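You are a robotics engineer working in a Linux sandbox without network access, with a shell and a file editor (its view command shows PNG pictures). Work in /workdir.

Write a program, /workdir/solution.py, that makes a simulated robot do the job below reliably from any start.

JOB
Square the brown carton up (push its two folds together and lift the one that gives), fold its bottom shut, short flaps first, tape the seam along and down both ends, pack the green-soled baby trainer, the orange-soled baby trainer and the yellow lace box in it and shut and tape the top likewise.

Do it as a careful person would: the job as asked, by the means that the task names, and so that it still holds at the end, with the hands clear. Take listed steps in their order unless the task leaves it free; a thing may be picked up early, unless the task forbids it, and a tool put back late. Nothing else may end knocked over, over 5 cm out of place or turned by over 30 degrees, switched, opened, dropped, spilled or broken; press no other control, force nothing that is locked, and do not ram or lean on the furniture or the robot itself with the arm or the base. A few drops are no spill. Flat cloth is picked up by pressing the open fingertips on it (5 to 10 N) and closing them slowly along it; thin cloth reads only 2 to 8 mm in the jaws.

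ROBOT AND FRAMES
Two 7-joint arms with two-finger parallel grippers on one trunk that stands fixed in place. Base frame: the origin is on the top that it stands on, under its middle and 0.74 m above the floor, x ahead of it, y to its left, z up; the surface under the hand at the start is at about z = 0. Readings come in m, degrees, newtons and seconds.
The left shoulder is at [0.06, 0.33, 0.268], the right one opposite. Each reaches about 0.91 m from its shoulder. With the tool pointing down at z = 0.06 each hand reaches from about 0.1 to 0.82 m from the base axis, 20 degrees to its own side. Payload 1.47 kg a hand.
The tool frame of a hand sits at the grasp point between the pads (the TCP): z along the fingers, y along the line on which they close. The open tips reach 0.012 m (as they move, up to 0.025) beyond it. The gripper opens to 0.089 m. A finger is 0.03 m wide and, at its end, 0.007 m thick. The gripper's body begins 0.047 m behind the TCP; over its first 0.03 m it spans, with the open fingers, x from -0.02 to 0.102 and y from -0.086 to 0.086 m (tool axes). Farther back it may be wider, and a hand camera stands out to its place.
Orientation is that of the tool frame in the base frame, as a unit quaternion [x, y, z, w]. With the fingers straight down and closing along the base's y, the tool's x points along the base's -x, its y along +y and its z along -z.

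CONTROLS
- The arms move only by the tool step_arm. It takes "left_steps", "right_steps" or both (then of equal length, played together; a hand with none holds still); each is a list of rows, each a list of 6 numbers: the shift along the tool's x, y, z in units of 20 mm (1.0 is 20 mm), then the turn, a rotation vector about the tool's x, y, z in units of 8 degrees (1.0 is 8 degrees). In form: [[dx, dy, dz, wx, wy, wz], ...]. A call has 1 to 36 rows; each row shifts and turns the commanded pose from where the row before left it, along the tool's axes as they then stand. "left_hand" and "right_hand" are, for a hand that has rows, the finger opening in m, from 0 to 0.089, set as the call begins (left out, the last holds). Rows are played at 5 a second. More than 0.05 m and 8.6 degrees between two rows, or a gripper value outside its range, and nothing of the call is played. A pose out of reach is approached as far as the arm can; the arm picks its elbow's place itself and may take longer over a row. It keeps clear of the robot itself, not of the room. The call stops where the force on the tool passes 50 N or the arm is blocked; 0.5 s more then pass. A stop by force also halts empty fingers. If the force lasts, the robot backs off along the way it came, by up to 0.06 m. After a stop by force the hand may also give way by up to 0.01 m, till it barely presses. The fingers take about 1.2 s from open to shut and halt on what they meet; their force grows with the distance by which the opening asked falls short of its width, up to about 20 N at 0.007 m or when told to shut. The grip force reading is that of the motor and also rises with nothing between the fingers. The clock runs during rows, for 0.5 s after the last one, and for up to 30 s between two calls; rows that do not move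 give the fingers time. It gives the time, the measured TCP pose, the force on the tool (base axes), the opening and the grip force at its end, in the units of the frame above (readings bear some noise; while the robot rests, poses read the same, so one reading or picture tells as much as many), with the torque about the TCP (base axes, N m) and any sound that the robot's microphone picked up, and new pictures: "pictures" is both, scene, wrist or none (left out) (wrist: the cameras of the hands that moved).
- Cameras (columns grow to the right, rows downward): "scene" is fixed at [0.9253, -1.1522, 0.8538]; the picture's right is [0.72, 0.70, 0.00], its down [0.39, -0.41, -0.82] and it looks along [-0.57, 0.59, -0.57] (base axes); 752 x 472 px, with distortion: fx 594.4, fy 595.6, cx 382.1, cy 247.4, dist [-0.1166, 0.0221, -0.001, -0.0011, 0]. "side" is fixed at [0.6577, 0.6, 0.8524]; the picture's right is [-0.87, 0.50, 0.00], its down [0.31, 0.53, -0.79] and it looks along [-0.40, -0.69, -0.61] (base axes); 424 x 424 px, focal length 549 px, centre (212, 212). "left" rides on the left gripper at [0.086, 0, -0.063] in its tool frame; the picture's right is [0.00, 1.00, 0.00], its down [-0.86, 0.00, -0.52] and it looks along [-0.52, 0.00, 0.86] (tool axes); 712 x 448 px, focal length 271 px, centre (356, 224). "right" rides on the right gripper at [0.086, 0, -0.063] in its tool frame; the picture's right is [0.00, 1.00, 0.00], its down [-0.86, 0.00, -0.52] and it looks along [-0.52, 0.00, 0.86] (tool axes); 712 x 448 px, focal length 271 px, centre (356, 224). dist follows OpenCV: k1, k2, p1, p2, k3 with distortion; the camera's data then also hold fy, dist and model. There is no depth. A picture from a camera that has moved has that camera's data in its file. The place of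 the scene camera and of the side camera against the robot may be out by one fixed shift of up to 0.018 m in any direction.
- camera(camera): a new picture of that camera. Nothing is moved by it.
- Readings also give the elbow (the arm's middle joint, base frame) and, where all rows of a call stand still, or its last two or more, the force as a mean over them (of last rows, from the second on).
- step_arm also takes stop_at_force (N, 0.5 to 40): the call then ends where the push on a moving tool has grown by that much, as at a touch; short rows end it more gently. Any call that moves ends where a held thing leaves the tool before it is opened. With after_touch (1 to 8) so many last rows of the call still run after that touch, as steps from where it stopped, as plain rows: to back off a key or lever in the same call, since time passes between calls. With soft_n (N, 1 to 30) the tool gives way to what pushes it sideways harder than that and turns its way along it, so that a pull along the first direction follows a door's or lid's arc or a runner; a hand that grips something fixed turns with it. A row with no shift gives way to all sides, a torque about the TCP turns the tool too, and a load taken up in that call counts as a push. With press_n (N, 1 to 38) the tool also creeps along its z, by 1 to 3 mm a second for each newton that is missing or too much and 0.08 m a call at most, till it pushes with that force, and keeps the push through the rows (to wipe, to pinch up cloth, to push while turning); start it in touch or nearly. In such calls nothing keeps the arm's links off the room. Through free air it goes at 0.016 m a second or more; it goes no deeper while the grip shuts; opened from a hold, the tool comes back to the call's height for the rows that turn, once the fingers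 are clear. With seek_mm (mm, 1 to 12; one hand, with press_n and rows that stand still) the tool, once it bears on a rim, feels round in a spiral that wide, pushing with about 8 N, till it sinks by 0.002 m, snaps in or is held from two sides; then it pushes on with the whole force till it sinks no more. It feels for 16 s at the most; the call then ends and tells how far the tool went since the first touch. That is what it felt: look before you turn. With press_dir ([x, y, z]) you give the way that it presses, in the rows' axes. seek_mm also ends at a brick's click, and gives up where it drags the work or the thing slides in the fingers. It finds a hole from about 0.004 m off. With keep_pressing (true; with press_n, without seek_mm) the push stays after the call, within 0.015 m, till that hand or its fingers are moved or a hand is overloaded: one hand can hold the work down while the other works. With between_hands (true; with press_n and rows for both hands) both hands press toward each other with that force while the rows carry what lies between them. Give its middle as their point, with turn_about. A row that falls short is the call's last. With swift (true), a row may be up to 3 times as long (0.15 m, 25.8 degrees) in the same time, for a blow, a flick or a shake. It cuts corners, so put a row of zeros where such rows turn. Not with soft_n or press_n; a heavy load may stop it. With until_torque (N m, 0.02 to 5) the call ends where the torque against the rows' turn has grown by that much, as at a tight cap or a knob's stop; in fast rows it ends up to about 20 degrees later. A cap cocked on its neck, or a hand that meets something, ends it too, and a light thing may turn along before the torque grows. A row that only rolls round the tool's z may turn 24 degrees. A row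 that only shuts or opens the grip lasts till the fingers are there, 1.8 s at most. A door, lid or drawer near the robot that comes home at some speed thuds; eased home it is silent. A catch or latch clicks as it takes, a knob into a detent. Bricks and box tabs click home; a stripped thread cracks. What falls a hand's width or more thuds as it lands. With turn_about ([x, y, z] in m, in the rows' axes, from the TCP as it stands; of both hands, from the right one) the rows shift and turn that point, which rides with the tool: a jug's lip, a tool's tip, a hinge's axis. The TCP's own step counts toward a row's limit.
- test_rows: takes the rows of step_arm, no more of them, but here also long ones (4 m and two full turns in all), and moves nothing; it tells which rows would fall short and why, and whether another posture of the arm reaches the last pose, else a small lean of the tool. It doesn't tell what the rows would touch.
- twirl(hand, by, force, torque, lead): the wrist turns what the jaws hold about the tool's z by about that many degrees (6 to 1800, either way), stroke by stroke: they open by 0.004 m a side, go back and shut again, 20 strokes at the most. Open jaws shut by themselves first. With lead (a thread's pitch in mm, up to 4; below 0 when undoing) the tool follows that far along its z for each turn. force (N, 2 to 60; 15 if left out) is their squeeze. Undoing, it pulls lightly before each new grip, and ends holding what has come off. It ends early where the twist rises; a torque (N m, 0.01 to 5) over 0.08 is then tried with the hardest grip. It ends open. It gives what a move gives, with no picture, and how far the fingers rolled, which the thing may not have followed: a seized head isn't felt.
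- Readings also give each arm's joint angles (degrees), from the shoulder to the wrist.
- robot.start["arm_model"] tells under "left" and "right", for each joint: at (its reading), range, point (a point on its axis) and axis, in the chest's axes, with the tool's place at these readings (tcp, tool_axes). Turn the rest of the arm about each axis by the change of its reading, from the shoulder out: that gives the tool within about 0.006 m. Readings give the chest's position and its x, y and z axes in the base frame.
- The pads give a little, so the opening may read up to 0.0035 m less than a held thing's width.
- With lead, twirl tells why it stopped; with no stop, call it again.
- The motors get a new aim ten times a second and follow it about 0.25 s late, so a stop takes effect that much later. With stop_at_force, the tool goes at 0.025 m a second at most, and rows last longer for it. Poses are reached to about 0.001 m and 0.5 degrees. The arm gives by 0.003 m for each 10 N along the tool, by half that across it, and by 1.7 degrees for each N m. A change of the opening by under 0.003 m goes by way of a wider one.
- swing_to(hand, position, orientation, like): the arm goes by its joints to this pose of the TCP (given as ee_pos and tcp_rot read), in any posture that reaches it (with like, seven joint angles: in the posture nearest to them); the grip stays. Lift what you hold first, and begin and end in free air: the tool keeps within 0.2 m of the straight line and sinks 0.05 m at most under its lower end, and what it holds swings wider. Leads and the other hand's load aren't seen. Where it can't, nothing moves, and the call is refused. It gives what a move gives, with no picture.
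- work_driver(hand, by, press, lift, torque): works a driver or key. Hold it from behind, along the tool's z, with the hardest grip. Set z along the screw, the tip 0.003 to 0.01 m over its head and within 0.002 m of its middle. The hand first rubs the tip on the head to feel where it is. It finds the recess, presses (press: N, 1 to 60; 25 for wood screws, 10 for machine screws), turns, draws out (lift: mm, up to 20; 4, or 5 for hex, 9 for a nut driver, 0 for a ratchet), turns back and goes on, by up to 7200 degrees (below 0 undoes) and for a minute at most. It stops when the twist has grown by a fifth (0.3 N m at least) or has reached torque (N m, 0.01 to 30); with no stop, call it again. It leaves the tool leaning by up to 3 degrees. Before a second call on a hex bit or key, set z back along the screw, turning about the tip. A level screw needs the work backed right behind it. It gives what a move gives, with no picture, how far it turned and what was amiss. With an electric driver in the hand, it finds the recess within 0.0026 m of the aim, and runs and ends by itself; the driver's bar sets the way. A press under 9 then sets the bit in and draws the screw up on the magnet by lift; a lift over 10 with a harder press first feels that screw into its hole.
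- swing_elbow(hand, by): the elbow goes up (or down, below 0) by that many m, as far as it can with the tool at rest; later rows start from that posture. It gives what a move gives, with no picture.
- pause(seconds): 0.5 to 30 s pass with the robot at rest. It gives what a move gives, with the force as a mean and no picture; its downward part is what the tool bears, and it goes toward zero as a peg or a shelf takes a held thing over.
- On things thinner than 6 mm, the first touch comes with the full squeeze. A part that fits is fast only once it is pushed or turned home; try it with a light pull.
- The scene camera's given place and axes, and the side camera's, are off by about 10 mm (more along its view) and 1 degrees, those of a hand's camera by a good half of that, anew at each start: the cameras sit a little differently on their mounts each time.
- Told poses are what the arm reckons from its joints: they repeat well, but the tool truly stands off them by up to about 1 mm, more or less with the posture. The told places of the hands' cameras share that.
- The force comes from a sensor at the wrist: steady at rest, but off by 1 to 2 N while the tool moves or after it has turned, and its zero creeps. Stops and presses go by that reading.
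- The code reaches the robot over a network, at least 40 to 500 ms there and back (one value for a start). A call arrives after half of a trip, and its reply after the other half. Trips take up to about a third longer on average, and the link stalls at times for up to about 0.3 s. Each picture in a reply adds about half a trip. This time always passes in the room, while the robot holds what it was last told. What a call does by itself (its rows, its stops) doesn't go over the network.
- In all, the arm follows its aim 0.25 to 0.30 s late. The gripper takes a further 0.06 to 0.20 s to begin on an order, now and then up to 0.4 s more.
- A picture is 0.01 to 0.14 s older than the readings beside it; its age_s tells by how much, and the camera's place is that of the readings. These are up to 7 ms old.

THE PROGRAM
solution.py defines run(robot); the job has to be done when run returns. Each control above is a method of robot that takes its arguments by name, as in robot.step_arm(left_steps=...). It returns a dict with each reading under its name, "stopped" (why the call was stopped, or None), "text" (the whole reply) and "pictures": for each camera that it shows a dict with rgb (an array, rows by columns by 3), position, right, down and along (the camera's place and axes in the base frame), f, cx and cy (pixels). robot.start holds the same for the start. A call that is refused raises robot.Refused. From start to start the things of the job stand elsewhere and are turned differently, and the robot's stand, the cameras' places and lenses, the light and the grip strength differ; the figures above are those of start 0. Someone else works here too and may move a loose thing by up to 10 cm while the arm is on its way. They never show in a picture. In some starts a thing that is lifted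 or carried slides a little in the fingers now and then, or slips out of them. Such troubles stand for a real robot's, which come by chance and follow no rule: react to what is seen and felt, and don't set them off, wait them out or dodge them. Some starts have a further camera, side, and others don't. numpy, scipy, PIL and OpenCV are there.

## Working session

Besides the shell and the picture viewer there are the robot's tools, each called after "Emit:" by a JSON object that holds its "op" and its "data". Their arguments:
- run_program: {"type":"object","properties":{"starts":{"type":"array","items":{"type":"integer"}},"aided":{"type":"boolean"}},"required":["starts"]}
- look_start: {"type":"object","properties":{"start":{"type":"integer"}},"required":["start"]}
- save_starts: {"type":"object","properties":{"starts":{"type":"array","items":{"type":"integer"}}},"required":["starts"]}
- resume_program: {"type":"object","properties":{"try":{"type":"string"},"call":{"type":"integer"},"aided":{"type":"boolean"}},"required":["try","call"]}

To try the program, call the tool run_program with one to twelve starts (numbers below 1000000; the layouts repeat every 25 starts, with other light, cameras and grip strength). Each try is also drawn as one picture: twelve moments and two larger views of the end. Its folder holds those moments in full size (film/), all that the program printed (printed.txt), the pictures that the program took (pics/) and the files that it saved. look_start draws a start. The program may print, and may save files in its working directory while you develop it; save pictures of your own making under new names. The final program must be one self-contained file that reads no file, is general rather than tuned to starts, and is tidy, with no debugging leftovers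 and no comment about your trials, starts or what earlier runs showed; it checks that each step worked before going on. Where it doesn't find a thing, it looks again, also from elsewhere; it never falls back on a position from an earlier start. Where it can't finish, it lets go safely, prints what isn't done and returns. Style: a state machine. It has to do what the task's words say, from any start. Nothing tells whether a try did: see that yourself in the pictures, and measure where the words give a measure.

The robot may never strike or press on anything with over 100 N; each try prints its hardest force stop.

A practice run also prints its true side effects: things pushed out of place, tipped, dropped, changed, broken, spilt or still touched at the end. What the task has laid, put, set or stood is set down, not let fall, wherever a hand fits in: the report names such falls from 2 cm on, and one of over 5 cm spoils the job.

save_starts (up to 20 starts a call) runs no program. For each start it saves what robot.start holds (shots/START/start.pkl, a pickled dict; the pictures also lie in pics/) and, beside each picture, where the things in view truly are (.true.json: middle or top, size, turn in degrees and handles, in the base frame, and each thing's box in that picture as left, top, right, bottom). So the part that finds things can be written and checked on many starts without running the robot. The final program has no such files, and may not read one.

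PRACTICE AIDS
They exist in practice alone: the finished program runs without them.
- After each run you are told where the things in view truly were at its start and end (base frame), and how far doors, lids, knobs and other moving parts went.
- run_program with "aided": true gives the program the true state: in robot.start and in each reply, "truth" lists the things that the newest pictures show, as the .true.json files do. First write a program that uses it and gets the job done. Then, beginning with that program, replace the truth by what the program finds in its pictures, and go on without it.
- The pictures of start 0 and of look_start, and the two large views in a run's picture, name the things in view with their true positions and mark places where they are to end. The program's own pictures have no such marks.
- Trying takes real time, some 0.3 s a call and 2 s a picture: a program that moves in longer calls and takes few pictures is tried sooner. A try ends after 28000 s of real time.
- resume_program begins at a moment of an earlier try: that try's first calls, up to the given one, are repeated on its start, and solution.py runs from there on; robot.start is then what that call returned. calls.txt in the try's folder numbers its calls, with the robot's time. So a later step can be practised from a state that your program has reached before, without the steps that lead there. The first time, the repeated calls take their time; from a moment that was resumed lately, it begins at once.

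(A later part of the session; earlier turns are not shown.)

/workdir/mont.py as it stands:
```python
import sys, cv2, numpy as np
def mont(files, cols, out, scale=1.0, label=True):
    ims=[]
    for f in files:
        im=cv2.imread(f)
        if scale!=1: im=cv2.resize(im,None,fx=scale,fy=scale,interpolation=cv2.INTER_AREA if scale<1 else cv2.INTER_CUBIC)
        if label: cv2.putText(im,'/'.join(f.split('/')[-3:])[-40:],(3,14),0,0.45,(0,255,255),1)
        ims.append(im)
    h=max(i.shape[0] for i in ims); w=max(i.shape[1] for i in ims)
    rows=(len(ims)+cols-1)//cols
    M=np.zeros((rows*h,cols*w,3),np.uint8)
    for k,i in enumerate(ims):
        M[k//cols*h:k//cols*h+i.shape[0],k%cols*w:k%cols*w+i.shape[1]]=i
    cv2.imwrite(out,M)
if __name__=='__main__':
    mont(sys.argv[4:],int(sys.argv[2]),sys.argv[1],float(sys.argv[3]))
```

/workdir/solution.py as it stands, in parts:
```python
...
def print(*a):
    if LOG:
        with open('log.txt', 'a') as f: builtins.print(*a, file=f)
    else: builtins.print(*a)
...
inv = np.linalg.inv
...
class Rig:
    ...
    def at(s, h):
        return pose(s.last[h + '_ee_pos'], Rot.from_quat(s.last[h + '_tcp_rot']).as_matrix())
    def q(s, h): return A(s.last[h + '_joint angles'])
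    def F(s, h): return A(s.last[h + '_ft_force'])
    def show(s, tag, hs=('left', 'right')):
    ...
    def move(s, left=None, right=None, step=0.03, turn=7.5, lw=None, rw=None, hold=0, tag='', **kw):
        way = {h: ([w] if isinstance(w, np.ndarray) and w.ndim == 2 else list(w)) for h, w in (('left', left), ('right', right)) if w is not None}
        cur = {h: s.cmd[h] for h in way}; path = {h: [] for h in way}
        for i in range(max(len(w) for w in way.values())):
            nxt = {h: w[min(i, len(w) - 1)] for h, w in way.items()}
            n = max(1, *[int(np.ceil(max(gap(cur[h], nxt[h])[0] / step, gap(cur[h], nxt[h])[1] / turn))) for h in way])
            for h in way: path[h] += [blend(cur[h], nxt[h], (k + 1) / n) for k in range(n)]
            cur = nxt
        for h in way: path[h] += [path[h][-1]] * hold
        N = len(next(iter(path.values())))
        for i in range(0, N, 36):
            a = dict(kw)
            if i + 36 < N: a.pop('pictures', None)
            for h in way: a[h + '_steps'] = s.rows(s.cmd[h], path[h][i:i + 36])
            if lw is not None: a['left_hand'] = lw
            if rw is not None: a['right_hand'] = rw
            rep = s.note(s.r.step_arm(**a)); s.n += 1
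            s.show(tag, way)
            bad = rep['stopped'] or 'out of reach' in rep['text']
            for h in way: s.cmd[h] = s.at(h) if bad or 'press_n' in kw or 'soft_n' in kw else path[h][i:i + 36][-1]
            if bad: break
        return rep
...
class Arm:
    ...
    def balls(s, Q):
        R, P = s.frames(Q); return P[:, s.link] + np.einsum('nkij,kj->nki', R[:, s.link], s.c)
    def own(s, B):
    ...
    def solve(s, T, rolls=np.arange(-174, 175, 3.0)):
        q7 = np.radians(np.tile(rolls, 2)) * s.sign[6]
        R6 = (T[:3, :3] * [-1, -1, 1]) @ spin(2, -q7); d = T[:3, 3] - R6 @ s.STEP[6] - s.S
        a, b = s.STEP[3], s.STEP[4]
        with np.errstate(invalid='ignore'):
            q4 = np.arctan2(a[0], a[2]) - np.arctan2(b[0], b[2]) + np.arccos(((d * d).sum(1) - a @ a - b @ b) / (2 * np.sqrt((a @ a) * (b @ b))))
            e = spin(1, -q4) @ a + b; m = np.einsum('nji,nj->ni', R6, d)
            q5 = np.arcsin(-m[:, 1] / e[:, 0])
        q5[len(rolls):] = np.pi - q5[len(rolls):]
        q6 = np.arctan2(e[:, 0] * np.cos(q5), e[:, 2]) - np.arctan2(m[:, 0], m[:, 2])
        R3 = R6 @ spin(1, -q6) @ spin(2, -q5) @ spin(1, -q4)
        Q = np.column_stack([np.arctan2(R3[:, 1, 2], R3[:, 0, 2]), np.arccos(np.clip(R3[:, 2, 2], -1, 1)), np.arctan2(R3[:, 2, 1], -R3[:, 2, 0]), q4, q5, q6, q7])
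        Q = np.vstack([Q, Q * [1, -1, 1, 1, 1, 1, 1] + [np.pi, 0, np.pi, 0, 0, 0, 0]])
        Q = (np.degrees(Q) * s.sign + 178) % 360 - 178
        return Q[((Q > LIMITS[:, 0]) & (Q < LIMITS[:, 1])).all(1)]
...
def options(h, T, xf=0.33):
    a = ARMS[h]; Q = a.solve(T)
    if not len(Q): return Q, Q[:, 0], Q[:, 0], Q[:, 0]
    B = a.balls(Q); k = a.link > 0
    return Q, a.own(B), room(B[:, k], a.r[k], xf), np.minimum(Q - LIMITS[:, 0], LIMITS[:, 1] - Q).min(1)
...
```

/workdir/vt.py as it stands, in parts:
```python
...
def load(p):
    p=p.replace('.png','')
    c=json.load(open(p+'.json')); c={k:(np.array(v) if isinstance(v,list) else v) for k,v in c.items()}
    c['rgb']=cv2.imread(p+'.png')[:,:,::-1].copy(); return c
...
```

View /workdir/tmp/m.png

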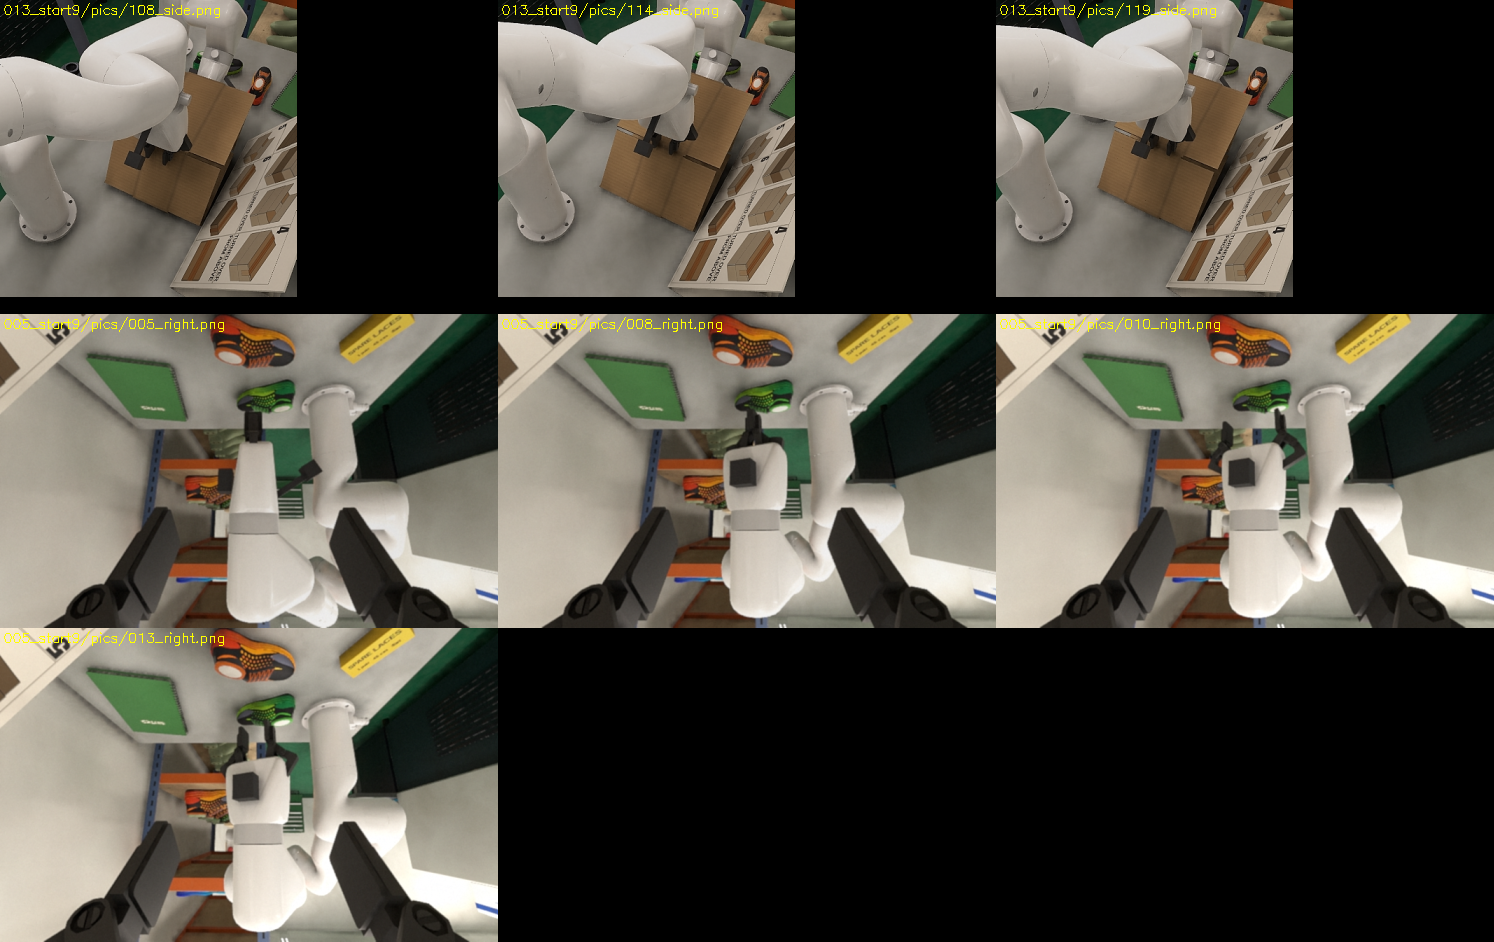

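```bash
cd /workdir && mkdir -p src && cat > src/a_geom.py <<'E'
"""Squares up a flat carton, shuts and tapes its bottom, packs it, and shuts and tapes its top.

Lengths are in metres and angles in degrees; a pose is a 4 x 4 matrix in the base frame.
The job is the state machine in class Job; Eyes finds things, Rig moves the arms.
"""
import itertools

import cv2
import numpy as np
from numpy.linalg import inv, norm
from scipy.optimize import least_squares
from scipy.sparse.csgraph import dijkstra
from scipy.spatial.transform import Rotation

LEFT, RIGHT = 'left', 'right'
HANDS = (LEFT, RIGHT)
SIDE = {LEFT: 1, RIGHT: -1}
OTHER = {LEFT: RIGHT, RIGHT: LEFT}
X, Y, Z = np.eye(3)
OPEN = 0.089


class Trouble(Exception):
    """A step did not come out as it should."""


# ---------------------------------------------------------------- geometry

def sin(angle):
    return np.sin(np.radians(angle))


def cos(angle):
    return np.cos(np.radians(angle))


def wrap(angle, period=360):
    return (angle + period / 2) % period - period / 2


def shift(*offset):
    T = np.eye(4)
    T[:3, 3] = np.ravel(offset)
    return T


def turn(axis, angle):
    T = np.eye(4)
    T[:3, :3] = Rotation.from_rotvec(np.radians(angle) * np.asarray(axis)).as_matrix()
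    return T


def on_table(x, y, yaw=0.0):
    return shift(x, y, 0) @ turn(Z, yaw)


def yaw_of(T):
    return np.degrees(np.arctan2(T[1, 0], T[0, 0]))


def raised(T, height):
    return shift(0, 0, height) @ T


def apply(T, points):
    return np.asarray(points, float) @ T[:3, :3].T + T[:3, 3]


def down(heading):
    """The tool pointing down, with its camera toward the heading."""
    return turn(Z, heading) @ turn(X, 180)


def gap(a, b):
    """Distance and angle between two poses."""
    cosine = (np.trace(a[:3, :3].T @ b[:3, :3]) - 1) / 2
    return norm(a[:3, 3] - b[:3, 3]), np.degrees(np.arccos(np.clip(cosine, -1, 1)))


def rotation_vector(T):
    return Rotation.from_matrix(T[:3, :3]).as_rotvec(degrees=True)


def blend(a, b, share):
    T = a @ turn(rotation_vector(inv(a) @ b), share)
    T[:3, 3] += share * (b[:3, 3] - a[:3, 3])
    return T


def fill_in(ways, step, angle):
    """Cuts each hand's list of poses into short steps that the hands take together."""
    paths = {hand: [way[0]] for hand, way in ways.items()}
    for i in range(1, max(map(len, ways.values()))):
        legs = {hand: (paths[hand][-1], way[min(i, len(way) - 1)]) for hand, way in ways.items()}
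        count = max(1, int(np.ceil(max(np.max(np.divide(gap(*leg), (step, angle))) for leg in legs.values()))))
        for hand, leg in legs.items():
            paths[hand] += [blend(*leg, (k + 1) / count) for k in range(count)]
    return paths


class Block:
    """A box in a frame, given by its ranges along that frame's axes."""

    def __init__(self, frame, *ranges):
        self.frame = frame @ shift(np.mean(ranges, axis=1))
        self.back = inv(self.frame)
        self.half = np.ptp(ranges, axis=1) / 2

    def distance(self, points):
        excess = np.abs(apply(self.back, points)) - self.half
        return norm(np.maximum(excess, 0), axis=-1) + np.minimum(excess.max(-1), 0)
E
cat > src/b_arm.py <<'E'


# ---------------------------------------------------------------- the arms

def chain(link, radius, *points):
    """Balls (link, x, y, z, radius) that fill a tube through the points."""
    balls = []
    for a, b in zip(points, points[1:]):
        count = int(np.ceil(norm(np.subtract(a, b)) / (0.9 * radius)))
        balls += [(link, *p, radius) for p in np.linspace(a, b, count, endpoint=False)]
    return balls + [(link, *points[-1], radius)]


def spin(axis, radians):
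    """Rotation matrices about one coordinate axis."""
    i, j = (axis + 1) % 3, (axis + 2) % 3
    R = np.zeros(np.shape(radians) + (3, 3))
    R[..., axis, axis] = 1
    R[..., i, i] = R[..., j, j] = np.cos(radians)
    R[..., j, i] = np.sin(radians)
    R[..., i, j] = -R[..., j, i]
    return R


class Arm:
    """Kinematics of one arm, and its shape as balls. Q is a stack of postures."""

    LIMITS = np.array([[-175, 175], [-116, 118], [-175, 175], [-3, 181], [-175, 175], [-95, 178], [-175, 175]])
    LINKS = np.array([[0, 0, 0], [0, 0, 0], [0, 0, 0], [0.0525, 0, 0.293], [-0.0775, 0, 0.3425],
                      [0, 0, 0], [-0.076, 0, 0.2469]])
    SHAPE = np.array(
        chain(0, 0.052, (0, 0, -0.22), (0, 0, 0))
        + chain(2, 0.046, (0, 0.075, 0), (0, 0.072, 0.11), (0, 0, 0.15), (0, 0, 0.21))
        + chain(3, 0.046, (0.026, 0, 0.25), (0.0525, 0, 0.293))
        + chain(4, 0.043, (0, -0.065, 0), (-0.0775, -0.06, 0.07), (-0.0775, 0, 0.13), (-0.0775, 0, 0.23))
        + chain(5, 0.038, (0, 0.025, -0.088), (0, 0.05, -0.0625), (0, 0.05, 0))
        + chain(6, 0.042, (0, 0, 0), (-0.076, 0, 0.012), (-0.076, 0, 0.09))
        + [(7, 0, y, -0.115, 0.037) for y in (-0.015, 0.015)] + [(7, 0, y, -0.075, 0.032) for y in (-0.022, 0.022)]
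        + [(7, -0.038, 0, -0.095, 0.024), (7, 0.088, 0, -0.072, 0.02), (7, 0.06, 0, -0.098, 0.015)])
    TOOL_FLIP = np.array([-1, -1, 1])

    def __init__(self, side):
        self.shoulder = np.array([0.06, 0.33 * side, 0.268])
        self.sense = np.array([-side, 1] * 3 + [-side], float)
        self.link = self.SHAPE[:, 0].astype(int)
        self.centres = self.SHAPE[:, 1:4] * [1, -side, 1]
        self.radii = self.SHAPE[:, 4]
        a, b = self.link[:, None], self.link[None]
        self.pairs = np.nonzero((a <= 2) & (b >= 5) | (a == 0) & (b >= 3) | (a == 4) & (b == 7)
                                | (a == 2) & (b == 4) & (self.centres[None, :, 2] > 0.15))

    def frames(self, Q):
        """Axes and origins of the base, the six inner links and the tool."""
        Q = np.radians(np.atleast_2d(Q)) * self.sense
        R, P = [np.tile(np.eye(3), (len(Q), 1, 1))], [np.tile(self.shoulder, (len(Q), 1))]
        for i in range(7):
            P.append(P[-1] + R[-1] @ self.LINKS[i])
            R.append(R[-1] @ spin(1 if i % 2 else 2, Q[:, i]))
        R[-1] = R[-1] * self.TOOL_FLIP
        return np.stack(R, 1), np.stack(P, 1)

    def tool(self, q):
        R, P = self.frames(q)
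        T = shift(P[0, 7])
        T[:3, :3] = R[0, 7]
        return T

    def balls(self, Q, extra):
        """Centres and radii of the arm's balls, followed by extra ones that ride on the tool."""
        R, P = self.frames(Q)
        link = np.r_[self.link, np.full(len(extra), 7)]
        centres = np.vstack([self.centres, extra[:, :3]])
        return P[:, link] + np.einsum('nkij,kj->nki', R[:, link], centres), np.r_[self.radii, extra[:, 3]]

    def spare_travel(self, Q):
        return np.minimum(Q - self.LIMITS[:, 0], self.LIMITS[:, 1] - Q).min(-1)

    def postures(self, T):
        """All postures that put the tool at T, one for each branch and setting of the last joint."""
        rolls = np.arange(-170, 171, 5.0)
        q7 = np.radians(np.tile(rolls, 2)) * self.sense[6]
        R6 = (T[:3, :3] * self.TOOL_FLIP) @ spin(2, -q7)
        reach = T[:3, 3] - R6 @ self.LINKS[6] - self.shoulder
        upper, fore = self.LINKS[3], self.LINKS[4]
        with np.errstate(invalid='ignore'):
            bend = np.arccos(((reach ** 2).sum(1) - upper @ upper - fore @ fore) / (2 * norm(upper) * norm(fore)))
            q4 = np.arctan2(upper[0], upper[2]) - np.arctan2(fore[0], fore[2]) + bend
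            in_forearm = spin(1, -q4) @ upper + fore
            in_wrist = np.einsum('nji,nj->ni', R6, reach)
            q5 = np.arcsin(-in_wrist[:, 1] / in_forearm[:, 0])
        q5[len(rolls):] = np.pi - q5[len(rolls):]
        q6 = np.arctan2(in_forearm[:, 0] * np.cos(q5), in_forearm[:, 2]) - np.arctan2(in_wrist[:, 0], in_wrist[:, 2])
        R3 = R6 @ spin(1, -q6) @ spin(2, -q5) @ spin(1, -q4)
        Q = np.column_stack([np.arctan2(R3[:, 1, 2], R3[:, 0, 2]), np.arccos(np.clip(R3[:, 2, 2], -1, 1)),
                             np.arctan2(R3[:, 2, 1], -R3[:, 2, 0]), q4, q5, q6, q7])
        Q = np.vstack([Q, Q * [1, -1, 1, 1, 1, 1, 1] + [np.pi, 0, np.pi, 0, 0, 0, 0]])
        Q = wrap(np.degrees(Q) * self.sense)
        return Q[self.spare_travel(Q) > 0]

    def follow(self, Q, path):
        """The postures by which step_arm takes the tool along the path from each of Q, and the worst miss."""
        Q = np.atleast_2d(Q)
        track, miss = [], np.zeros(len(Q))
        for T in path:
            for gain in (0.5, 1, 1):
                R, P = self.frames(Q)
                axes = np.stack([R[:, i + 1, :, 1 if i % 2 else 2] * self.sense[i] for i in range(7)], 1)
                J = np.concatenate([np.cross(axes, P[:, 7:] - P[:, 1:]), 0.3 * axes], 2)
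                E = T[:3, :3] @ R[:, 7].transpose(0, 2, 1)
                error = np.c_[T[:3, 3] - P[:, 7], 0.15 * (E[:, [2, 0, 1], [1, 2, 0]] - E[:, [1, 2, 0], [2, 0, 1]])]
                step = J @ np.linalg.solve(J.transpose(0, 2, 1) @ J + 1e-5 * np.eye(6), error[..., None])
                Q = Q + gain * np.degrees(step[..., 0])
            miss = np.maximum(miss, norm(error, axis=1))
            track.append(Q)
        return np.stack(track, 1), miss


def tip_length(width):
    """How far the fingertips reach beyond the TCP at an opening."""
    return np.interp(width, [0, 0.03, 0.06, 0.075, OPEN], [0.0245, 0.024, 0.021, 0.017, 0.012])


def finger_balls(width):
    tip = tip_length(width)
    return np.array([(0, s * (width / 2 + out), tip - back, 0.014) for s in (-1, 1)
                     for out, back in ((0.003, 0.012), (0.008, 0.036), (0.018, 0.06), (0.028, 0.08))])


NO_BALLS = np.zeros((0, 4))
BASE = np.eye(4)
MAST = [Block(BASE, (-0.018, 0.018), (-0.018, 0.018), (0, 2)), Block(BASE, (-0.09, 0.07), (-0.035, 0.035), (0, 0.11))]
FENCE = [Block(BASE, (-2, 2), (-2, 2), (-1, 0)), Block(BASE, (0.61, 2), (-2, 2), (0, 2)),
         Block(BASE, (-2, -0.31), (-2, 2), (0, 2)), Block(BASE, (0.0, 2), (0.5, 2), (0, 2))]


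class Rig:
    """Moves the arms, keeping them clear of each other and of the known obstacles."""

    def __init__(self, robot):
        self.robot = robot
        self.reply = robot.start
        self.arms = {hand: Arm(SIDE[hand]) for hand in HANDS}
        self.aim = {hand: self.pose(hand) for hand in HANDS}
        self.load = {hand: NO_BALLS for hand in HANDS}
        self.obstacles = {'mast': MAST, 'fence': FENCE}
        self.sounds = []

    # readings

    def pose(self, hand):
        T = shift(self.reply[hand + '_ee_pos'])
        T[:3, :3] = Rotation.from_quat(self.reply[hand + '_tcp_rot']).as_matrix()
        return T

    def joints(self, hand):
        return np.array(self.reply[hand + '_joint angles'], float)

    def force(self, hand):
        return np.array(self.reply[hand + '_ft_force'], float)

    def width(self, hand):
        return self.reply[hand + '_width']

    # planning

    def balls(self, hand, Q):
        return self.arms[hand].balls(Q, np.vstack([finger_balls(self.width(hand)), self.load[hand]]))

    def clearance(self, hand, Q, partner, touching=None):
        """For each posture the arm's distance from itself, from the room and from the other arm.

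        partner holds the other arm's posture (one, or one for each of Q) or is None. With
        touching, the obstacles it names do not count, nor do the fingers and their load.
        """
        arm = self.arms[hand]
        centres, radii = self.balls(hand, Q)
        i, j = arm.pairs
        own = (norm(centres[:, i] - centres[:, j], axis=2) - radii[i] - radii[j]).min(1)
        moving = slice(np.count_nonzero(arm.link == 0), len(radii) if touching is None else len(arm.link))
        blocks = [b for name, group in self.obstacles.items() if name not in (touching or ()) for b in group]
        room = np.min([(b.distance(centres[:, moving]) - radii[moving]).min(1) for b in blocks], axis=0)
        trunk, held = slice(np.count_nonzero(arm.link <= 4)), slice(len(arm.link), None)
        room = np.minimum(room, ball_gap(centres[:, trunk], radii[trunk], centres[:, held], radii[held]))
        if partner is None:
            return own, room, np.ones(len(own))
        return own, room, ball_gap(centres, radii, *self.balls(OTHER[hand], partner))

    def rate(self, hand, path, touching=(), partner=None, starts=None):
        """Cost and joint track of the best posture from which to follow a path of short steps."""
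        arm = self.arms[hand]
        starts = arm.postures(path[0]) if starts is None else starts
        if not len(starts):
            return np.inf, None
        Q, miss = arm.follow(starts, path)
        jump = np.abs(np.diff(Q, axis=1, prepend=Q[:, :1])).max((1, 2))
        cost = (shortfall(arm.spare_travel(Q).min(1), 25, 10) + (jump / 25) ** 2 + 1000 * (miss > 0.01)
                + ((Q[:, :, [2, 4]] / 200) ** 2).sum(2).mean(1)
                + ((Q[:, 0] - self.joints(hand)) ** 2).sum(1) / 300 ** 2)
        best = np.inf, None
        for k in np.argsort(cost):
            if cost[k] >= best[0]:
                break
            own, room, mutual = (d.min() for d in self.clearance(hand, Q[k], partner, touching))
            total = cost[k] + shortfall(own, 0.07, 0.014) + shortfall(room, 0.03, 0.012) + shortfall(mutual, 0.06, 0.02)
            if total < best[0]:
                best = total, Q[k]
        return best

    def choose(self, hand, ways, touching=(), good=1.5):
        """The first of the ways that the arm follows with ease, or else the least awkward: (index, cost)."""
        costs = []
        for way in ways:
            costs.append(self.rate(hand, fill_in({hand: way}, 0.03, 8)[hand], touching)[0])
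            if costs[-1] < good:
                break
        return int(np.argmin(costs)), min(costs)

    def route(self, hand, goal):
        """Postures through which the arm can swing to the goal, or None."""
        arm, start, partner = self.arms[hand], self.joints(hand), self.joints(OTHER[hand])
        ends = np.array([start, goal])
        at_ends = np.array(self.clearance(hand, ends, partner)) - 0.004
        steepest = max(arm.frames(ends)[0][:, 7, 2, 2].max() + 0.15, -0.7) if len(self.load[hand]) else 1.1

        def free(Q):
            away = np.abs(Q[:, None] - ends).max(2)
            needed = np.minimum((at_ends[:, None] + 0.0004 * away).min(2), [[0.05], [0.03], [0.05]])
            return (np.array(self.clearance(hand, Q, partner)) > needed).all(0) & (arm.frames(Q)[0][:, 7, 2, 2] < steepest)

        def line(a, b):
            return np.linspace(a, b, int(np.abs(a - b).max() / 3) + 2)

        if at_ends[2, 1] < 0.01:
            return None
        random = np.random.default_rng(0)
        nodes, verdicts = ends, {}
        for spread in (0, 15, 25, 40, 60):
            if spread:
                Q = start + random.uniform(0, 1, (300, 1)) * (goal - start) + random.normal(0, spread, (300, 7))
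                nodes = np.vstack([nodes, Q[(arm.spare_travel(Q) > 10) & free(Q)][:25]])
            lengths = norm((nodes[:, None] - nodes) * [1, 1, 1, 1, 0.6, 0.6, 0.3], axis=2) + 10
            while True:
                for edge in (edge for edge, clear in verdicts.items() if not clear):
                    lengths[edge] = lengths[edge[::-1]] = 0
                before = dijkstra(lengths, indices=1, return_predecessors=True)[1]
                if before[0] < 0:
                    break
                stops = [0]
                while stops[-1] != 1:
                    stops.append(before[stops[-1]])
                for edge in zip(stops, stops[1:]):
                    if edge not in verdicts:
                        verdicts[edge] = free(line(*nodes[list(edge)])).all()
                    if not verdicts[edge]:
                        break
                else:
                    return nodes[stops[1:]]
        return None

    # motion

    def take_in(self, reply):
        self.reply = reply
        for line in reply['text'].splitlines():
            if line.startswith('heard:'):
                self.sounds += [word.strip() for word in line[6:].split(',')]

    def swing(self, hand, goal, T=None):
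        """One straight move of the joints, in halves where the tool would stray far."""
        arm, start = self.arms[hand], self.joints(hand)
        T = arm.tool(goal) if T is None else T
        places = arm.frames(np.linspace(start, goal, 9))[1][:, 7]
        strays = (norm(places - np.linspace(places[0], places[-1], 9), axis=1).max() > 0.14
                  or places[:, 2].min() < places[[0, -1], 2].min() - 0.03)
        if not strays:
            try:
                self.take_in(self.robot.swing_to(hand=hand, position=T[:3, 3].tolist(), like=goal.tolist(),
                                                 orientation=Rotation.from_matrix(T[:3, :3]).as_quat().tolist()))
            except self.robot.Refused:
                if np.abs(goal - start).max() < 15:
                    raise Trouble(f'the {hand} arm refuses a swing') from None
            else:
                self.aim[hand] = self.pose(hand) if self.reply['stopped'] else T
                if self.reply['stopped']:
                    raise Trouble(f'the {hand} arm was stopped on its way')
                return
        self.swing(hand, (start + goal) / 2)
        self.swing(hand, goal, T)

    def travel(self, hand, goal, T):
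        stops = self.route(hand, goal)
        if stops is None:
            raise Trouble(f'the {hand} arm has no free way')
        for q in stops[:-1]:
            self.swing(hand, q)
        self.swing(hand, goal, T)

    def ready(self, ways, touching=(), alone=False):
        """Brings each hand to the start of its way, in a posture that suits all of the way.

        A single hand's way keeps clear of the other arm as it stands, unless alone is set.
        """
        paths, tracks = fill_in(ways, 0.025, 6), {}
        for hand, path in paths.items():
            partner = tracks.get(OTHER[hand]) if len(ways) > 1 or alone else self.joints(OTHER[hand])
            cost, tracks[hand] = self.rate(hand, path, touching, partner)
            if cost > 25:
                raise Trouble(f'the {hand} arm cannot reach its work')
        for hand in sorted(ways, key=lambda h: -self.clearance(h, tracks[h][:1], self.joints(OTHER[h]))[2][0]):
            self.travel(hand, tracks[hand][0], ways[hand][0])

    def rest(self, hand):
        """Takes the hand up and out of the way, before its own shoulder."""
        T = shift(0.31, 0.34 * SIDE[hand], 0.36) @ down(0)
        if gap(self.aim[hand], T)[0] > 0.01:
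            self.ready({hand: [T]})

    def move(self, ways, widths=None, step=0.025, angle=6.0, settle=0, **options):
        """Takes the hands through their poses together; returns whether they got to the end."""
        paths = fill_in({hand: [self.aim[hand], *way] for hand, way in ways.items()}, step, angle)
        paths = {hand: path + path[-1:] * settle for hand, path in paths.items()}
        options.update({hand + '_hand': float(width) for hand, width in (widths or {}).items()})
        for first in range(0, max(map(len, paths.values())) - 1, 36):
            parts = {hand: path[first:first + 37] for hand, path in paths.items()}
            for hand, part in parts.items():
                steps = [inv(a) @ b for a, b in zip(part, part[1:])]
                options[hand + '_steps'] = [np.r_[T[:3, 3] / 0.02, rotation_vector(T) / 8].tolist() for T in steps]
            self.take_in(self.robot.step_arm(**options))
            cut_short = self.reply['stopped'] or 'out of reach' in self.reply['text']
            for hand, part in parts.items():
                self.aim[hand] = self.pose(hand) if cut_short else part[-1]
            if cut_short:
                return False
        return True

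    def follow(self, ways, **options):
        """As move, for a motion that has to get to its end."""
        if not self.move(ways, **options):
            raise Trouble('a move of the ' + ' and '.join(ways) + ' hand was cut short')

    def grip(self, widths):
        self.move({hand: [self.aim[hand]] for hand in widths}, widths, settle=1)

    def touch(self, hand, T, force):
        """Moves slowly toward T; returns whether the hand met something."""
        self.move({hand: [T]}, step=0.002, stop_at_force=force)
        return bool(self.reply['stopped'])


def ball_gap(centres_a, radii_a, centres_b, radii_b):
    """The least distance between two sets of balls, for each of a stack of such sets."""
    squares = ((centres_a ** 2).sum(2)[:, :, None] + (centres_b ** 2).sum(2)[:, None]
               - 2 * centres_a @ centres_b.transpose(0, 2, 1))
    return (np.sqrt(np.maximum(squares, 0)) - radii_a[:, None] - radii_b).min((1, 2))


def shortfall(value, wanted, scale):
    return (np.maximum(0, wanted - value) / scale) ** 2
E
cat > dev/hook.py <<'E'


# ======== dev only
import builtins, pickle, base64, time, traceback, json
np.set_printoptions(precision=3, suppress=True, linewidth=220)
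def log(*a):
    with open('log.txt', 'a') as f: builtins.print(*a, file=f)
def fmt(v, k=1, n=0): return ','.join(f'{x * k:.{n}f}' for x in v)
class Spy:
    def __init__(s, robot):
        s.r = robot; s.start = robot.start; s.Refused = robot.Refused; s.truth = {}; s.fresh = {}; s.t = robot.start['time']; s.npic = 0; s.note(robot.start)
        global SPY; SPY = s
    def note(s, rep):
        s.t = rep.get('time', s.t)
        if rep.get('truth'):
            s.fresh = {t['name']: t for t in rep['truth']}; s.truth.update(s.fresh)
    def brief(s):
        o = [f"{''.join(w[0] for w in n.split()[2:])}={t['now']:.0f}" for n, t in s.fresh.items() if 'now' in t and abs(t['now']) > 2.5 and n not in ('brown carton right wall', 'brown carton back wall')]
        c = s.fresh.get('brown carton')
        return ' '.join(sorted(o)) + (f" C {fmt(c['centre'], 1000)} y{c['yaw']:.0f} t{c['tilt']}" if c else '')
    def __getattr__(s, name):
        def call(**a):
            try: rep = getattr(s.r, name)(**a)
            except s.Refused as e: log(f'  {s.t:.0f} REFUSED {name} {e}'); raise
            s.note(rep)
            if name in ('step_arm', 'swing_to'):
                hs = [a['hand']] if name == 'swing_to' else [h for h in HANDS if h + '_steps' in a]
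                odd = [l[:260] for l in rep['text'].split('\n') if 'heard' in l or 'reach' in l] + ([rep['stopped'][:110]] if rep['stopped'] else [])
                if name == 'swing_to':
                    off = np.abs(np.array(rep[hs[0] + '_joint angles']) - a['like']).max()
                    if off > 6: odd.append(f'off {off:.0f}')
                if odd or (VERBOSE and name == 'step_arm'):
                    log(f'  {s.t:.0f}', name[:5], *[f"{h[0]} {fmt(rep[h + '_ee_pos'], 1000)} F {fmt(rep[h + '_ft_force'])} w{rep[h + '_width'] * 1000:.0f} |" for h in hs], s.brief(), *odd)
            return rep
        return call
_rate = Rig.rate
def rate(self, hand, path, touching=(), partner=None, starts=None):
    c, Q = _rate(self, hand, path, touching, partner, starts)
    if Q is not None and c > (1.5 if VERBOSE else 4) and traceback.extract_stack()[-2].name == 'ready':
        log(f'    plan {hand[0]} cost {c:.1f} q {fmt(Q[0])} -> {fmt(Q[-1])} own/room/mut', fmt([d.min() for d in self.clearance(hand, Q, partner, touching)], 1000), f'lim {self.arms[hand].spare_travel(Q).min():.0f}')
    return c, Q
Rig.rate = rate
VERBOSE = 1
E
cat > mk <<'E'
#!/bin/bash
# ./mk            final program;  ./mk a b ..  program + dev/hook.py + dev/a.py + dev/b.py
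cd /workdir; cat src/*.py $( [ $# -gt 0 ] && echo dev/hook.py; for a in "$@"; do echo dev/$a.py; done) > solution.py; python3 -m py_compile solution.py
E
cat > dev/s1.py <<'E'
HAND_CAMERA = shift(0.086, 0, -0.063) @ turn(Y, -31.16) @ turn(Z, 90)
def viewing(eye, target, heading):
    z = np.subtract(target, eye); z = z / norm(z); y = -np.array([cos(heading), sin(heading), 0]); y -= z * (y @ z); y /= norm(y)
    T = shift(eye); T[:3, :3] = np.column_stack([np.cross(y, z), y, z]); return T @ inv(HAND_CAMERA)
SURVEY = {LEFT: [((0.40, 0.25, 0.46), (0.22, 0.22, 0), 0), ((0.26, 0.04, 0.46), (0.24, 0.1, 0), -80), ((0.17, 0.08, 0.48), (0.3, 0.05, 0), -160), ((0.36, 0.05, 0.50), (0.15, -0.05, 0), 0)],
          RIGHT: [((0.40, -0.25, 0.46), (0.22, -0.22, 0), 0), ((0.26, -0.04, 0.46), (0.24, -0.1, 0), 80), ((0.17, -0.12, 0.48), (0.33, -0.15, 0), 160), ((0.3, -0.62, 0.46), (0.18, -0.58, 0), -40)]}
def run(robot):
    rig = Rig(Spy(robot))
    rig.obstacles['unseen'] = [Block(BASE, (0.15, 1), (-1, 1), (0, 0.28)), Block(BASE, (-1, -0.08), (-1, 1), (0, 0.28))]
    for hand in HANDS:
        rig.rest(OTHER[hand])
        for v in SURVEY[hand]:
            t = time.time(); rig.ready({hand: [viewing(*v)]}); p = rig.robot.camera(camera=hand)['pictures'][hand]; log(hand, fmt(rig.joints(hand)), round(time.time() - t, 1), SPY.t)
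    log({k: v for k, v in p.items() if k != 'rgb'})
    json.dump(SPY.truth, open('truth.json', 'w'))
E
./mk s1
```

```text
(no output)
```

Emit:
{"op": "run_program", "data": {"starts": [0,11,15], "aided": true}}

```text
start 0: the program ran to its end; ended at 28 s after 19 calls; force stops 0; side effects: none; picture: runs/034_start0/film.png
truly, at the start (base frame, m): brown carton middle [0.218, -0.284, 0.002], turned 102.0 degrees; green-soled baby trainer middle [-0.01, -0.635, 0.029], turned 52.0 degrees; brown carton inside top [0.256, -0.275, 0.079], turned 102.0 degrees; orange-soled baby trainer middle [0.208, -0.503, 0.029], turned -66.0 degrees; yellow lace box middle [0.25, -0.601, 0.013], turned -8.0 degrees; brown carton back bottom flap middle [0.268, -0.119, 0.011], turned to 0.0 degrees (shut 90.0, open 0.0); brown carton right bottom flap middle [0.256, -0.086, 0.004], turned to -0.0 degrees (shut 90.0, open 0.0); brown carton back wall middle [0.186, -0.137, 0.011], turned to 178.0 degrees (shut 90.0, open 0.0); brown carton right wall middle [0.178, -0.103, 0.004], turned to 2.0 degrees (shut 90.0, open 0.0); brown carton front bottom flap middle [0.3, -0.266, 0.002], turned to 0.0 degrees (shut 90.0, open 0.0); brown carton left bottom flap middle [0.303, -0.301, 0.008], turned to 0.0 degrees (shut 90.0, open 0.0); notebook middle [-0.201, -0.695, 0.007], turned 170.0 degrees
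truly, at the end (base frame, m): brown carton middle [0.218, -0.284, 0.002], turned 102.0 degrees; green-soled baby trainer middle [-0.01, -0.635, 0.029], turned 52.0 degrees; brown carton inside top [0.256, -0.275, 0.079], turned 102.0 degrees; orange-soled baby trainer middle [0.208, -0.503, 0.029], turned -66.0 degrees; yellow lace box middle [0.25, -0.601, 0.013], turned -8.0 degrees
truly, parts that move: brown carton back bottom flap turns from 90 (shut) to 0 (open) degrees: 0 at the start, 0 to 0 on the way, 0 at the end; brown carton right bottom flap turns from 90 (shut) to 0 (open) degrees: -0 at the start, -0 to -0 on the way, -0 at the end; brown carton back wall turns from 90 (shut) to 0 (open) degrees: 178 at the start, 178 to 178 on the way, 178 at the end; brown carton right wall turns from 90 (shut) to 0 (open) degrees: 2 at the start, 2 to 2 on the way, 2 at the end; brown carton front bottom flap turns from 90 (shut) to 0 (open) degrees: 0 at the start, 0 to 0 on the way, 0 at the end; brown carton left bottom flap turns from 90 (shut) to 0 (open) degrees: 0 at the start, 0 to 0 on the way, 0 at the end; brown carton left wall turns from 90 (shut) to 0 (open) degrees: 2 at the start, 2 to 2 on the way, 2 at the end; brown carton left top flap turns from 90 (shut) to 0 (open) degrees: 0 at the start, 0 to 0 on the way, 0 at the end

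start 11: the program ran to its end; ended at 30 s after 20 calls; force stops 0; side effects: none; picture: runs/034_start11/film.png
truly, at the start (base frame, m): brown carton middle [0.217, -0.229, 0.002], turned -87.0 degrees; green-soled baby trainer middle [0.22, 0.189, 0.029], turned -11.0 degrees; brown carton inside top [0.177, -0.231, 0.079], turned -87.0 degrees; orange-soled baby trainer middle [0.158, -0.027, 0.029], turned -89.0 degrees; yellow lace box middle [0.109, 0.213, 0.013], turned -54.0 degrees; notebook middle [0.501, 0.195, 0.007], turned -10.0 degrees; leaflet middle [0.44, -0.206, 0.133], turned -88.0 degrees; brown carton back top flap middle [0.308, -0.374, 0.011], turned to 0.0 degrees (shut 90.0, open 0.0); brown carton right top flap middle [0.306, -0.409, 0.004], turned to -0.0 degrees (shut 90.0, open 0.0); brown carton back wall middle [0.225, -0.379, 0.011], turned to 178.0 degrees (shut 90.0, open 0.0); brown carton right wall middle [0.227, -0.414, 0.004], turned to 2.0 degrees (shut 90.0, open 0.0); red tape gun middle [0.14, -0.569, 0.029], turned -1.0 degrees; brown carton front top flap middle [0.3, -0.224, 0.002], turned to 0.0 degrees (shut 90.0, open 0.0); brown carton back bottom flap middle [0.141, -0.383, 0.011], turned to 0.0 degrees (shut 90.0, open 0.0); brown carton left top flap middle [0.294, -0.19, 0.008], turned to 0.0 degrees (shut 90.0, open 0.0); pen pot middle [0.501, -0.735, 0.049], turned -90.0 degrees
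truly, at the end (base frame, m): brown carton middle [0.217, -0.229, 0.002], turned -87.0 degrees; green-soled baby trainer middle [0.22, 0.189, 0.029], turned -11.0 degrees; brown carton inside top [0.177, -0.231, 0.079], turned -87.0 degrees; orange-soled baby trainer middle [0.158, -0.027, 0.029], turned -89.0 degrees; yellow lace box middle [0.109, 0.213, 0.013], turned -54.0 degrees; red tape gun middle [0.14, -0.569, 0.029], turned -1.0 degrees; brown carton right wall middle [0.227, -0.414, 0.004], turned to 2.0 degrees (shut 90.0, open 0.0); brown carton right top flap middle [0.306, -0.409, 0.004], turned to -0.0 degrees (shut 90.0, open 0.0); brown carton back wall middle [0.225, -0.379, 0.011], turned to 178.0 degrees (shut 90.0, open 0.0); brown carton back top flap middle [0.308, -0.374, 0.011], turned to 0.0 degrees (shut 90.0, open 0.0); notebook middle [0.501, 0.195, 0.007], turned -10.0 degrees; brown carton back bottom flap middle [0.141, -0.383, 0.011], turned to 0.0 degrees (shut 90.0, open 0.0); pen pot middle [0.501, -0.735, 0.049], turned -90.0 degrees
truly, parts that move: brown carton back top flap turns from 90 (shut) to 0 (open) degrees: 0 at the start, 0 to 0 on the way, 0 at the end; brown carton right top flap turns from 90 (shut) to 0 (open) degrees: -0 at the start, -0 to -0 on the way, -0 at the end; brown carton back wall turns from 90 (shut) to 0 (open) degrees: 178 at the start, 178 to 178 on the way, 178 at the end; brown carton right wall turns from 90 (shut) to 0 (open) degrees: 2 at the start, 2 to 2 on the way, 2 at the end; brown carton front top flap turns from 90 (shut) to 0 (open) degrees: 0 at the start, 0 to 0 on the way, 0 at the end; brown carton back bottom flap turns from 90 (shut) to 0 (open) degrees: 0 at the start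, 0 to 0 on the way, 0 at the end; brown carton left top flap turns from 90 (shut) to 0 (open) degrees: 0 at the start, 0 to 0 on the way, 0 at the end; brown carton left wall turns from 90 (shut) to 0 (open) degrees: 2 at the start, 2 to 2 on the way, 2 at the end

start 15: the program ran to its end; ended at 37 s after 21 calls; force stops 0; side effects: none; picture: runs/034_start15/film.png
truly, at the start (base frame, m): brown carton middle [0.155, -0.128, 0.002], turned -122.0 degrees; green-soled baby trainer middle [0.275, 0.224, 0.029], turned -73.0 degrees; brown carton inside top [0.121, -0.107, 0.079], turned -122.0 degrees; orange-soled baby trainer middle [0.239, 0.074, 0.029], turned 75.0 degrees; yellow lace box middle [0.077, 0.146, 0.013], turned -162.0 degrees; notebook middle [0.501, 0.295, 0.007], turned -10.0 degrees; leaflet middle [0.508, -0.22, 0.133], turned -88.0 degrees; brown carton left top flap middle [0.241, -0.14, 0.008], turned to 0.0 degrees (shut 90.0, open 0.0); brown carton front top flap middle [0.226, -0.172, 0.002], turned to 0.0 degrees (shut 90.0, open 0.0); brown carton left wall middle [0.173, -0.098, 0.008], turned to 2.0 degrees (shut 90.0, open 0.0); brown carton back top flap middle [0.147, -0.299, 0.011], turned to 0.0 degrees (shut 90.0, open 0.0); brown carton left bottom flap middle [0.105, -0.056, 0.008], turned to 0.0 degrees (shut 90.0, open 0.0); brown carton front bottom flap middle [0.084, -0.084, 0.002], turned to 0.0 degrees (shut 90.0, open 0.0)
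truly, at the end (base frame, m): brown carton middle [0.155, -0.128, 0.002], turned -122.0 degrees; green-soled baby trainer middle [0.275, 0.224, 0.029], turned -73.0 degrees; brown carton inside top [0.121, -0.107, 0.079], turned -122.0 degrees; orange-soled baby trainer middle [0.239, 0.074, 0.029], turned 75.0 degrees; yellow lace box middle [0.077, 0.146, 0.013], turned -162.0 degrees; red tape gun middle [0.219, -0.536, 0.029], turned 35.0 degrees; notebook middle [0.501, 0.295, 0.007], turned -10.0 degrees; pen pot middle [0.501, -0.635, 0.049], turned -90.0 degrees
truly, parts that move: brown carton left top flap turns from 90 (shut) to 0 (open) degrees: 0 at the start, 0 to 0 on the way, 0 at the end; brown carton front top flap turns from 90 (shut) to 0 (open) degrees: 0 at the start, 0 to 0 on the way, 0 at the end; brown carton left wall turns from 90 (shut) to 0 (open) degrees: 2 at the start, 2 to 2 on the way, 2 at the end; brown carton back top flap turns from 90 (shut) to 0 (open) degrees: 0 at the start, 0 to 0 on the way, 0 at the end; brown carton left bottom flap turns from 90 (shut) to 0 (open) degrees: 0 at the start, 0 to 0 on the way, 0 at the end; brown carton front bottom flap turns from 90 (shut) to 0 (open) degrees: 0 at the start, 0 to 0 on the way, 0 at the end; brown carton back wall turns from 90 (shut) to 0 (open) degrees: 178 at the start, 178 to 178 on the way, 178 at the end; brown carton back bottom flap turns from 90 (shut) to 0 (open) degrees: 0 at the start, 0 to 0 on the way, 0 at the end
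```

```bash
cd /workdir && ls runs | tail -3; for d in $(ls -d runs/* | tail -3); do cut -c1-330 $d/log.txt; done; python3 mont.py tmp/m.png 4 0.55 $(ls runs/*_start0/pics/*.png runs/*_start11/pics/*.png | grep -v /000_)
```

```text
034_start0
034_start11
034_start15
left -4,-48,12,132,12,86,5 3.7 6.2
left 1,-55,21,138,39,87,-65 2.2 8.5
left 20,-35,11,121,26,98,-130 2.1 10.7
left 10,-36,27,116,20,83,35 3.9 14.9
right 4,-47,7,132,7,85,10 1.4 18.4
right 1,-56,21,138,38,86,-64 3.9 22.2
right 34,-37,1,121,13,101,-125 1.6 24.3
right -7,-54,-26,134,-30,82,14 3.7 28.0
{'position': array([ 0.301, -0.621,  0.459]), 'right': array([-0.638, -0.764,  0.096]), 'down': array([-0.728,  0.639,  0.247]), 'along': array([-0.25 ,  0.088, -0.964]), 'f': 271.2, 'cx': 356.0, 'cy': 224.0, 'age_s': 0.076}
left -5,-48,12,132,12,86,5 4.8 8.3
left 1,-56,21,138,39,86,-65 2.5 10.6
left 20,-35,11,121,26,98,-130 2.2 12.8
left 10,-36,28,116,20,83,35 3.4 17.0
right 4,-47,7,132,7,85,10 1.5 20.5
right 1,-55,21,138,38,87,-64 3.1 24.3
right 34,-37,1,121,13,101,-125 2.0 26.4
right -7,-54,-25,134,-30,82,14 2.9 30.1
{'position': array([ 0.3  , -0.62 ,  0.459]), 'right': array([-0.643, -0.76 ,  0.1  ]), 'down': array([-0.725,  0.645,  0.243]), 'along': array([-0.249,  0.084, -0.965]), 'f': 271.2, 'cx': 356.0, 'cy': 224.0, 'age_s': 0.024}
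left -6,-48,13,132,12,86,4 4.0 9.0
left 1,-55,21,138,39,87,-64 2.7 12.0
left 19,-35,12,121,26,98,-130 2.9 14.7
left 9,-36,28,115,20,83,35 3.2 19.6
right 12,-46,3,132,3,84,15 1.6 23.9
right 1,-55,21,137,39,87,-65 3.5 28.1
right 33,-37,1,121,13,100,-125 3.2 32.0
right -7,-54,-26,134,-30,82,14 3.2 36.3
{'position': array([ 0.3  , -0.62 ,  0.459]), 'right': array([-0.64 , -0.762,  0.101]), 'down': array([-0.726,  0.642,  0.246]), 'along': array([-0.252,  0.084, -0.964]), 'f': 271.2, 'cx': 356.0, 'cy': 224.0, 'age_s': 0.033}
```

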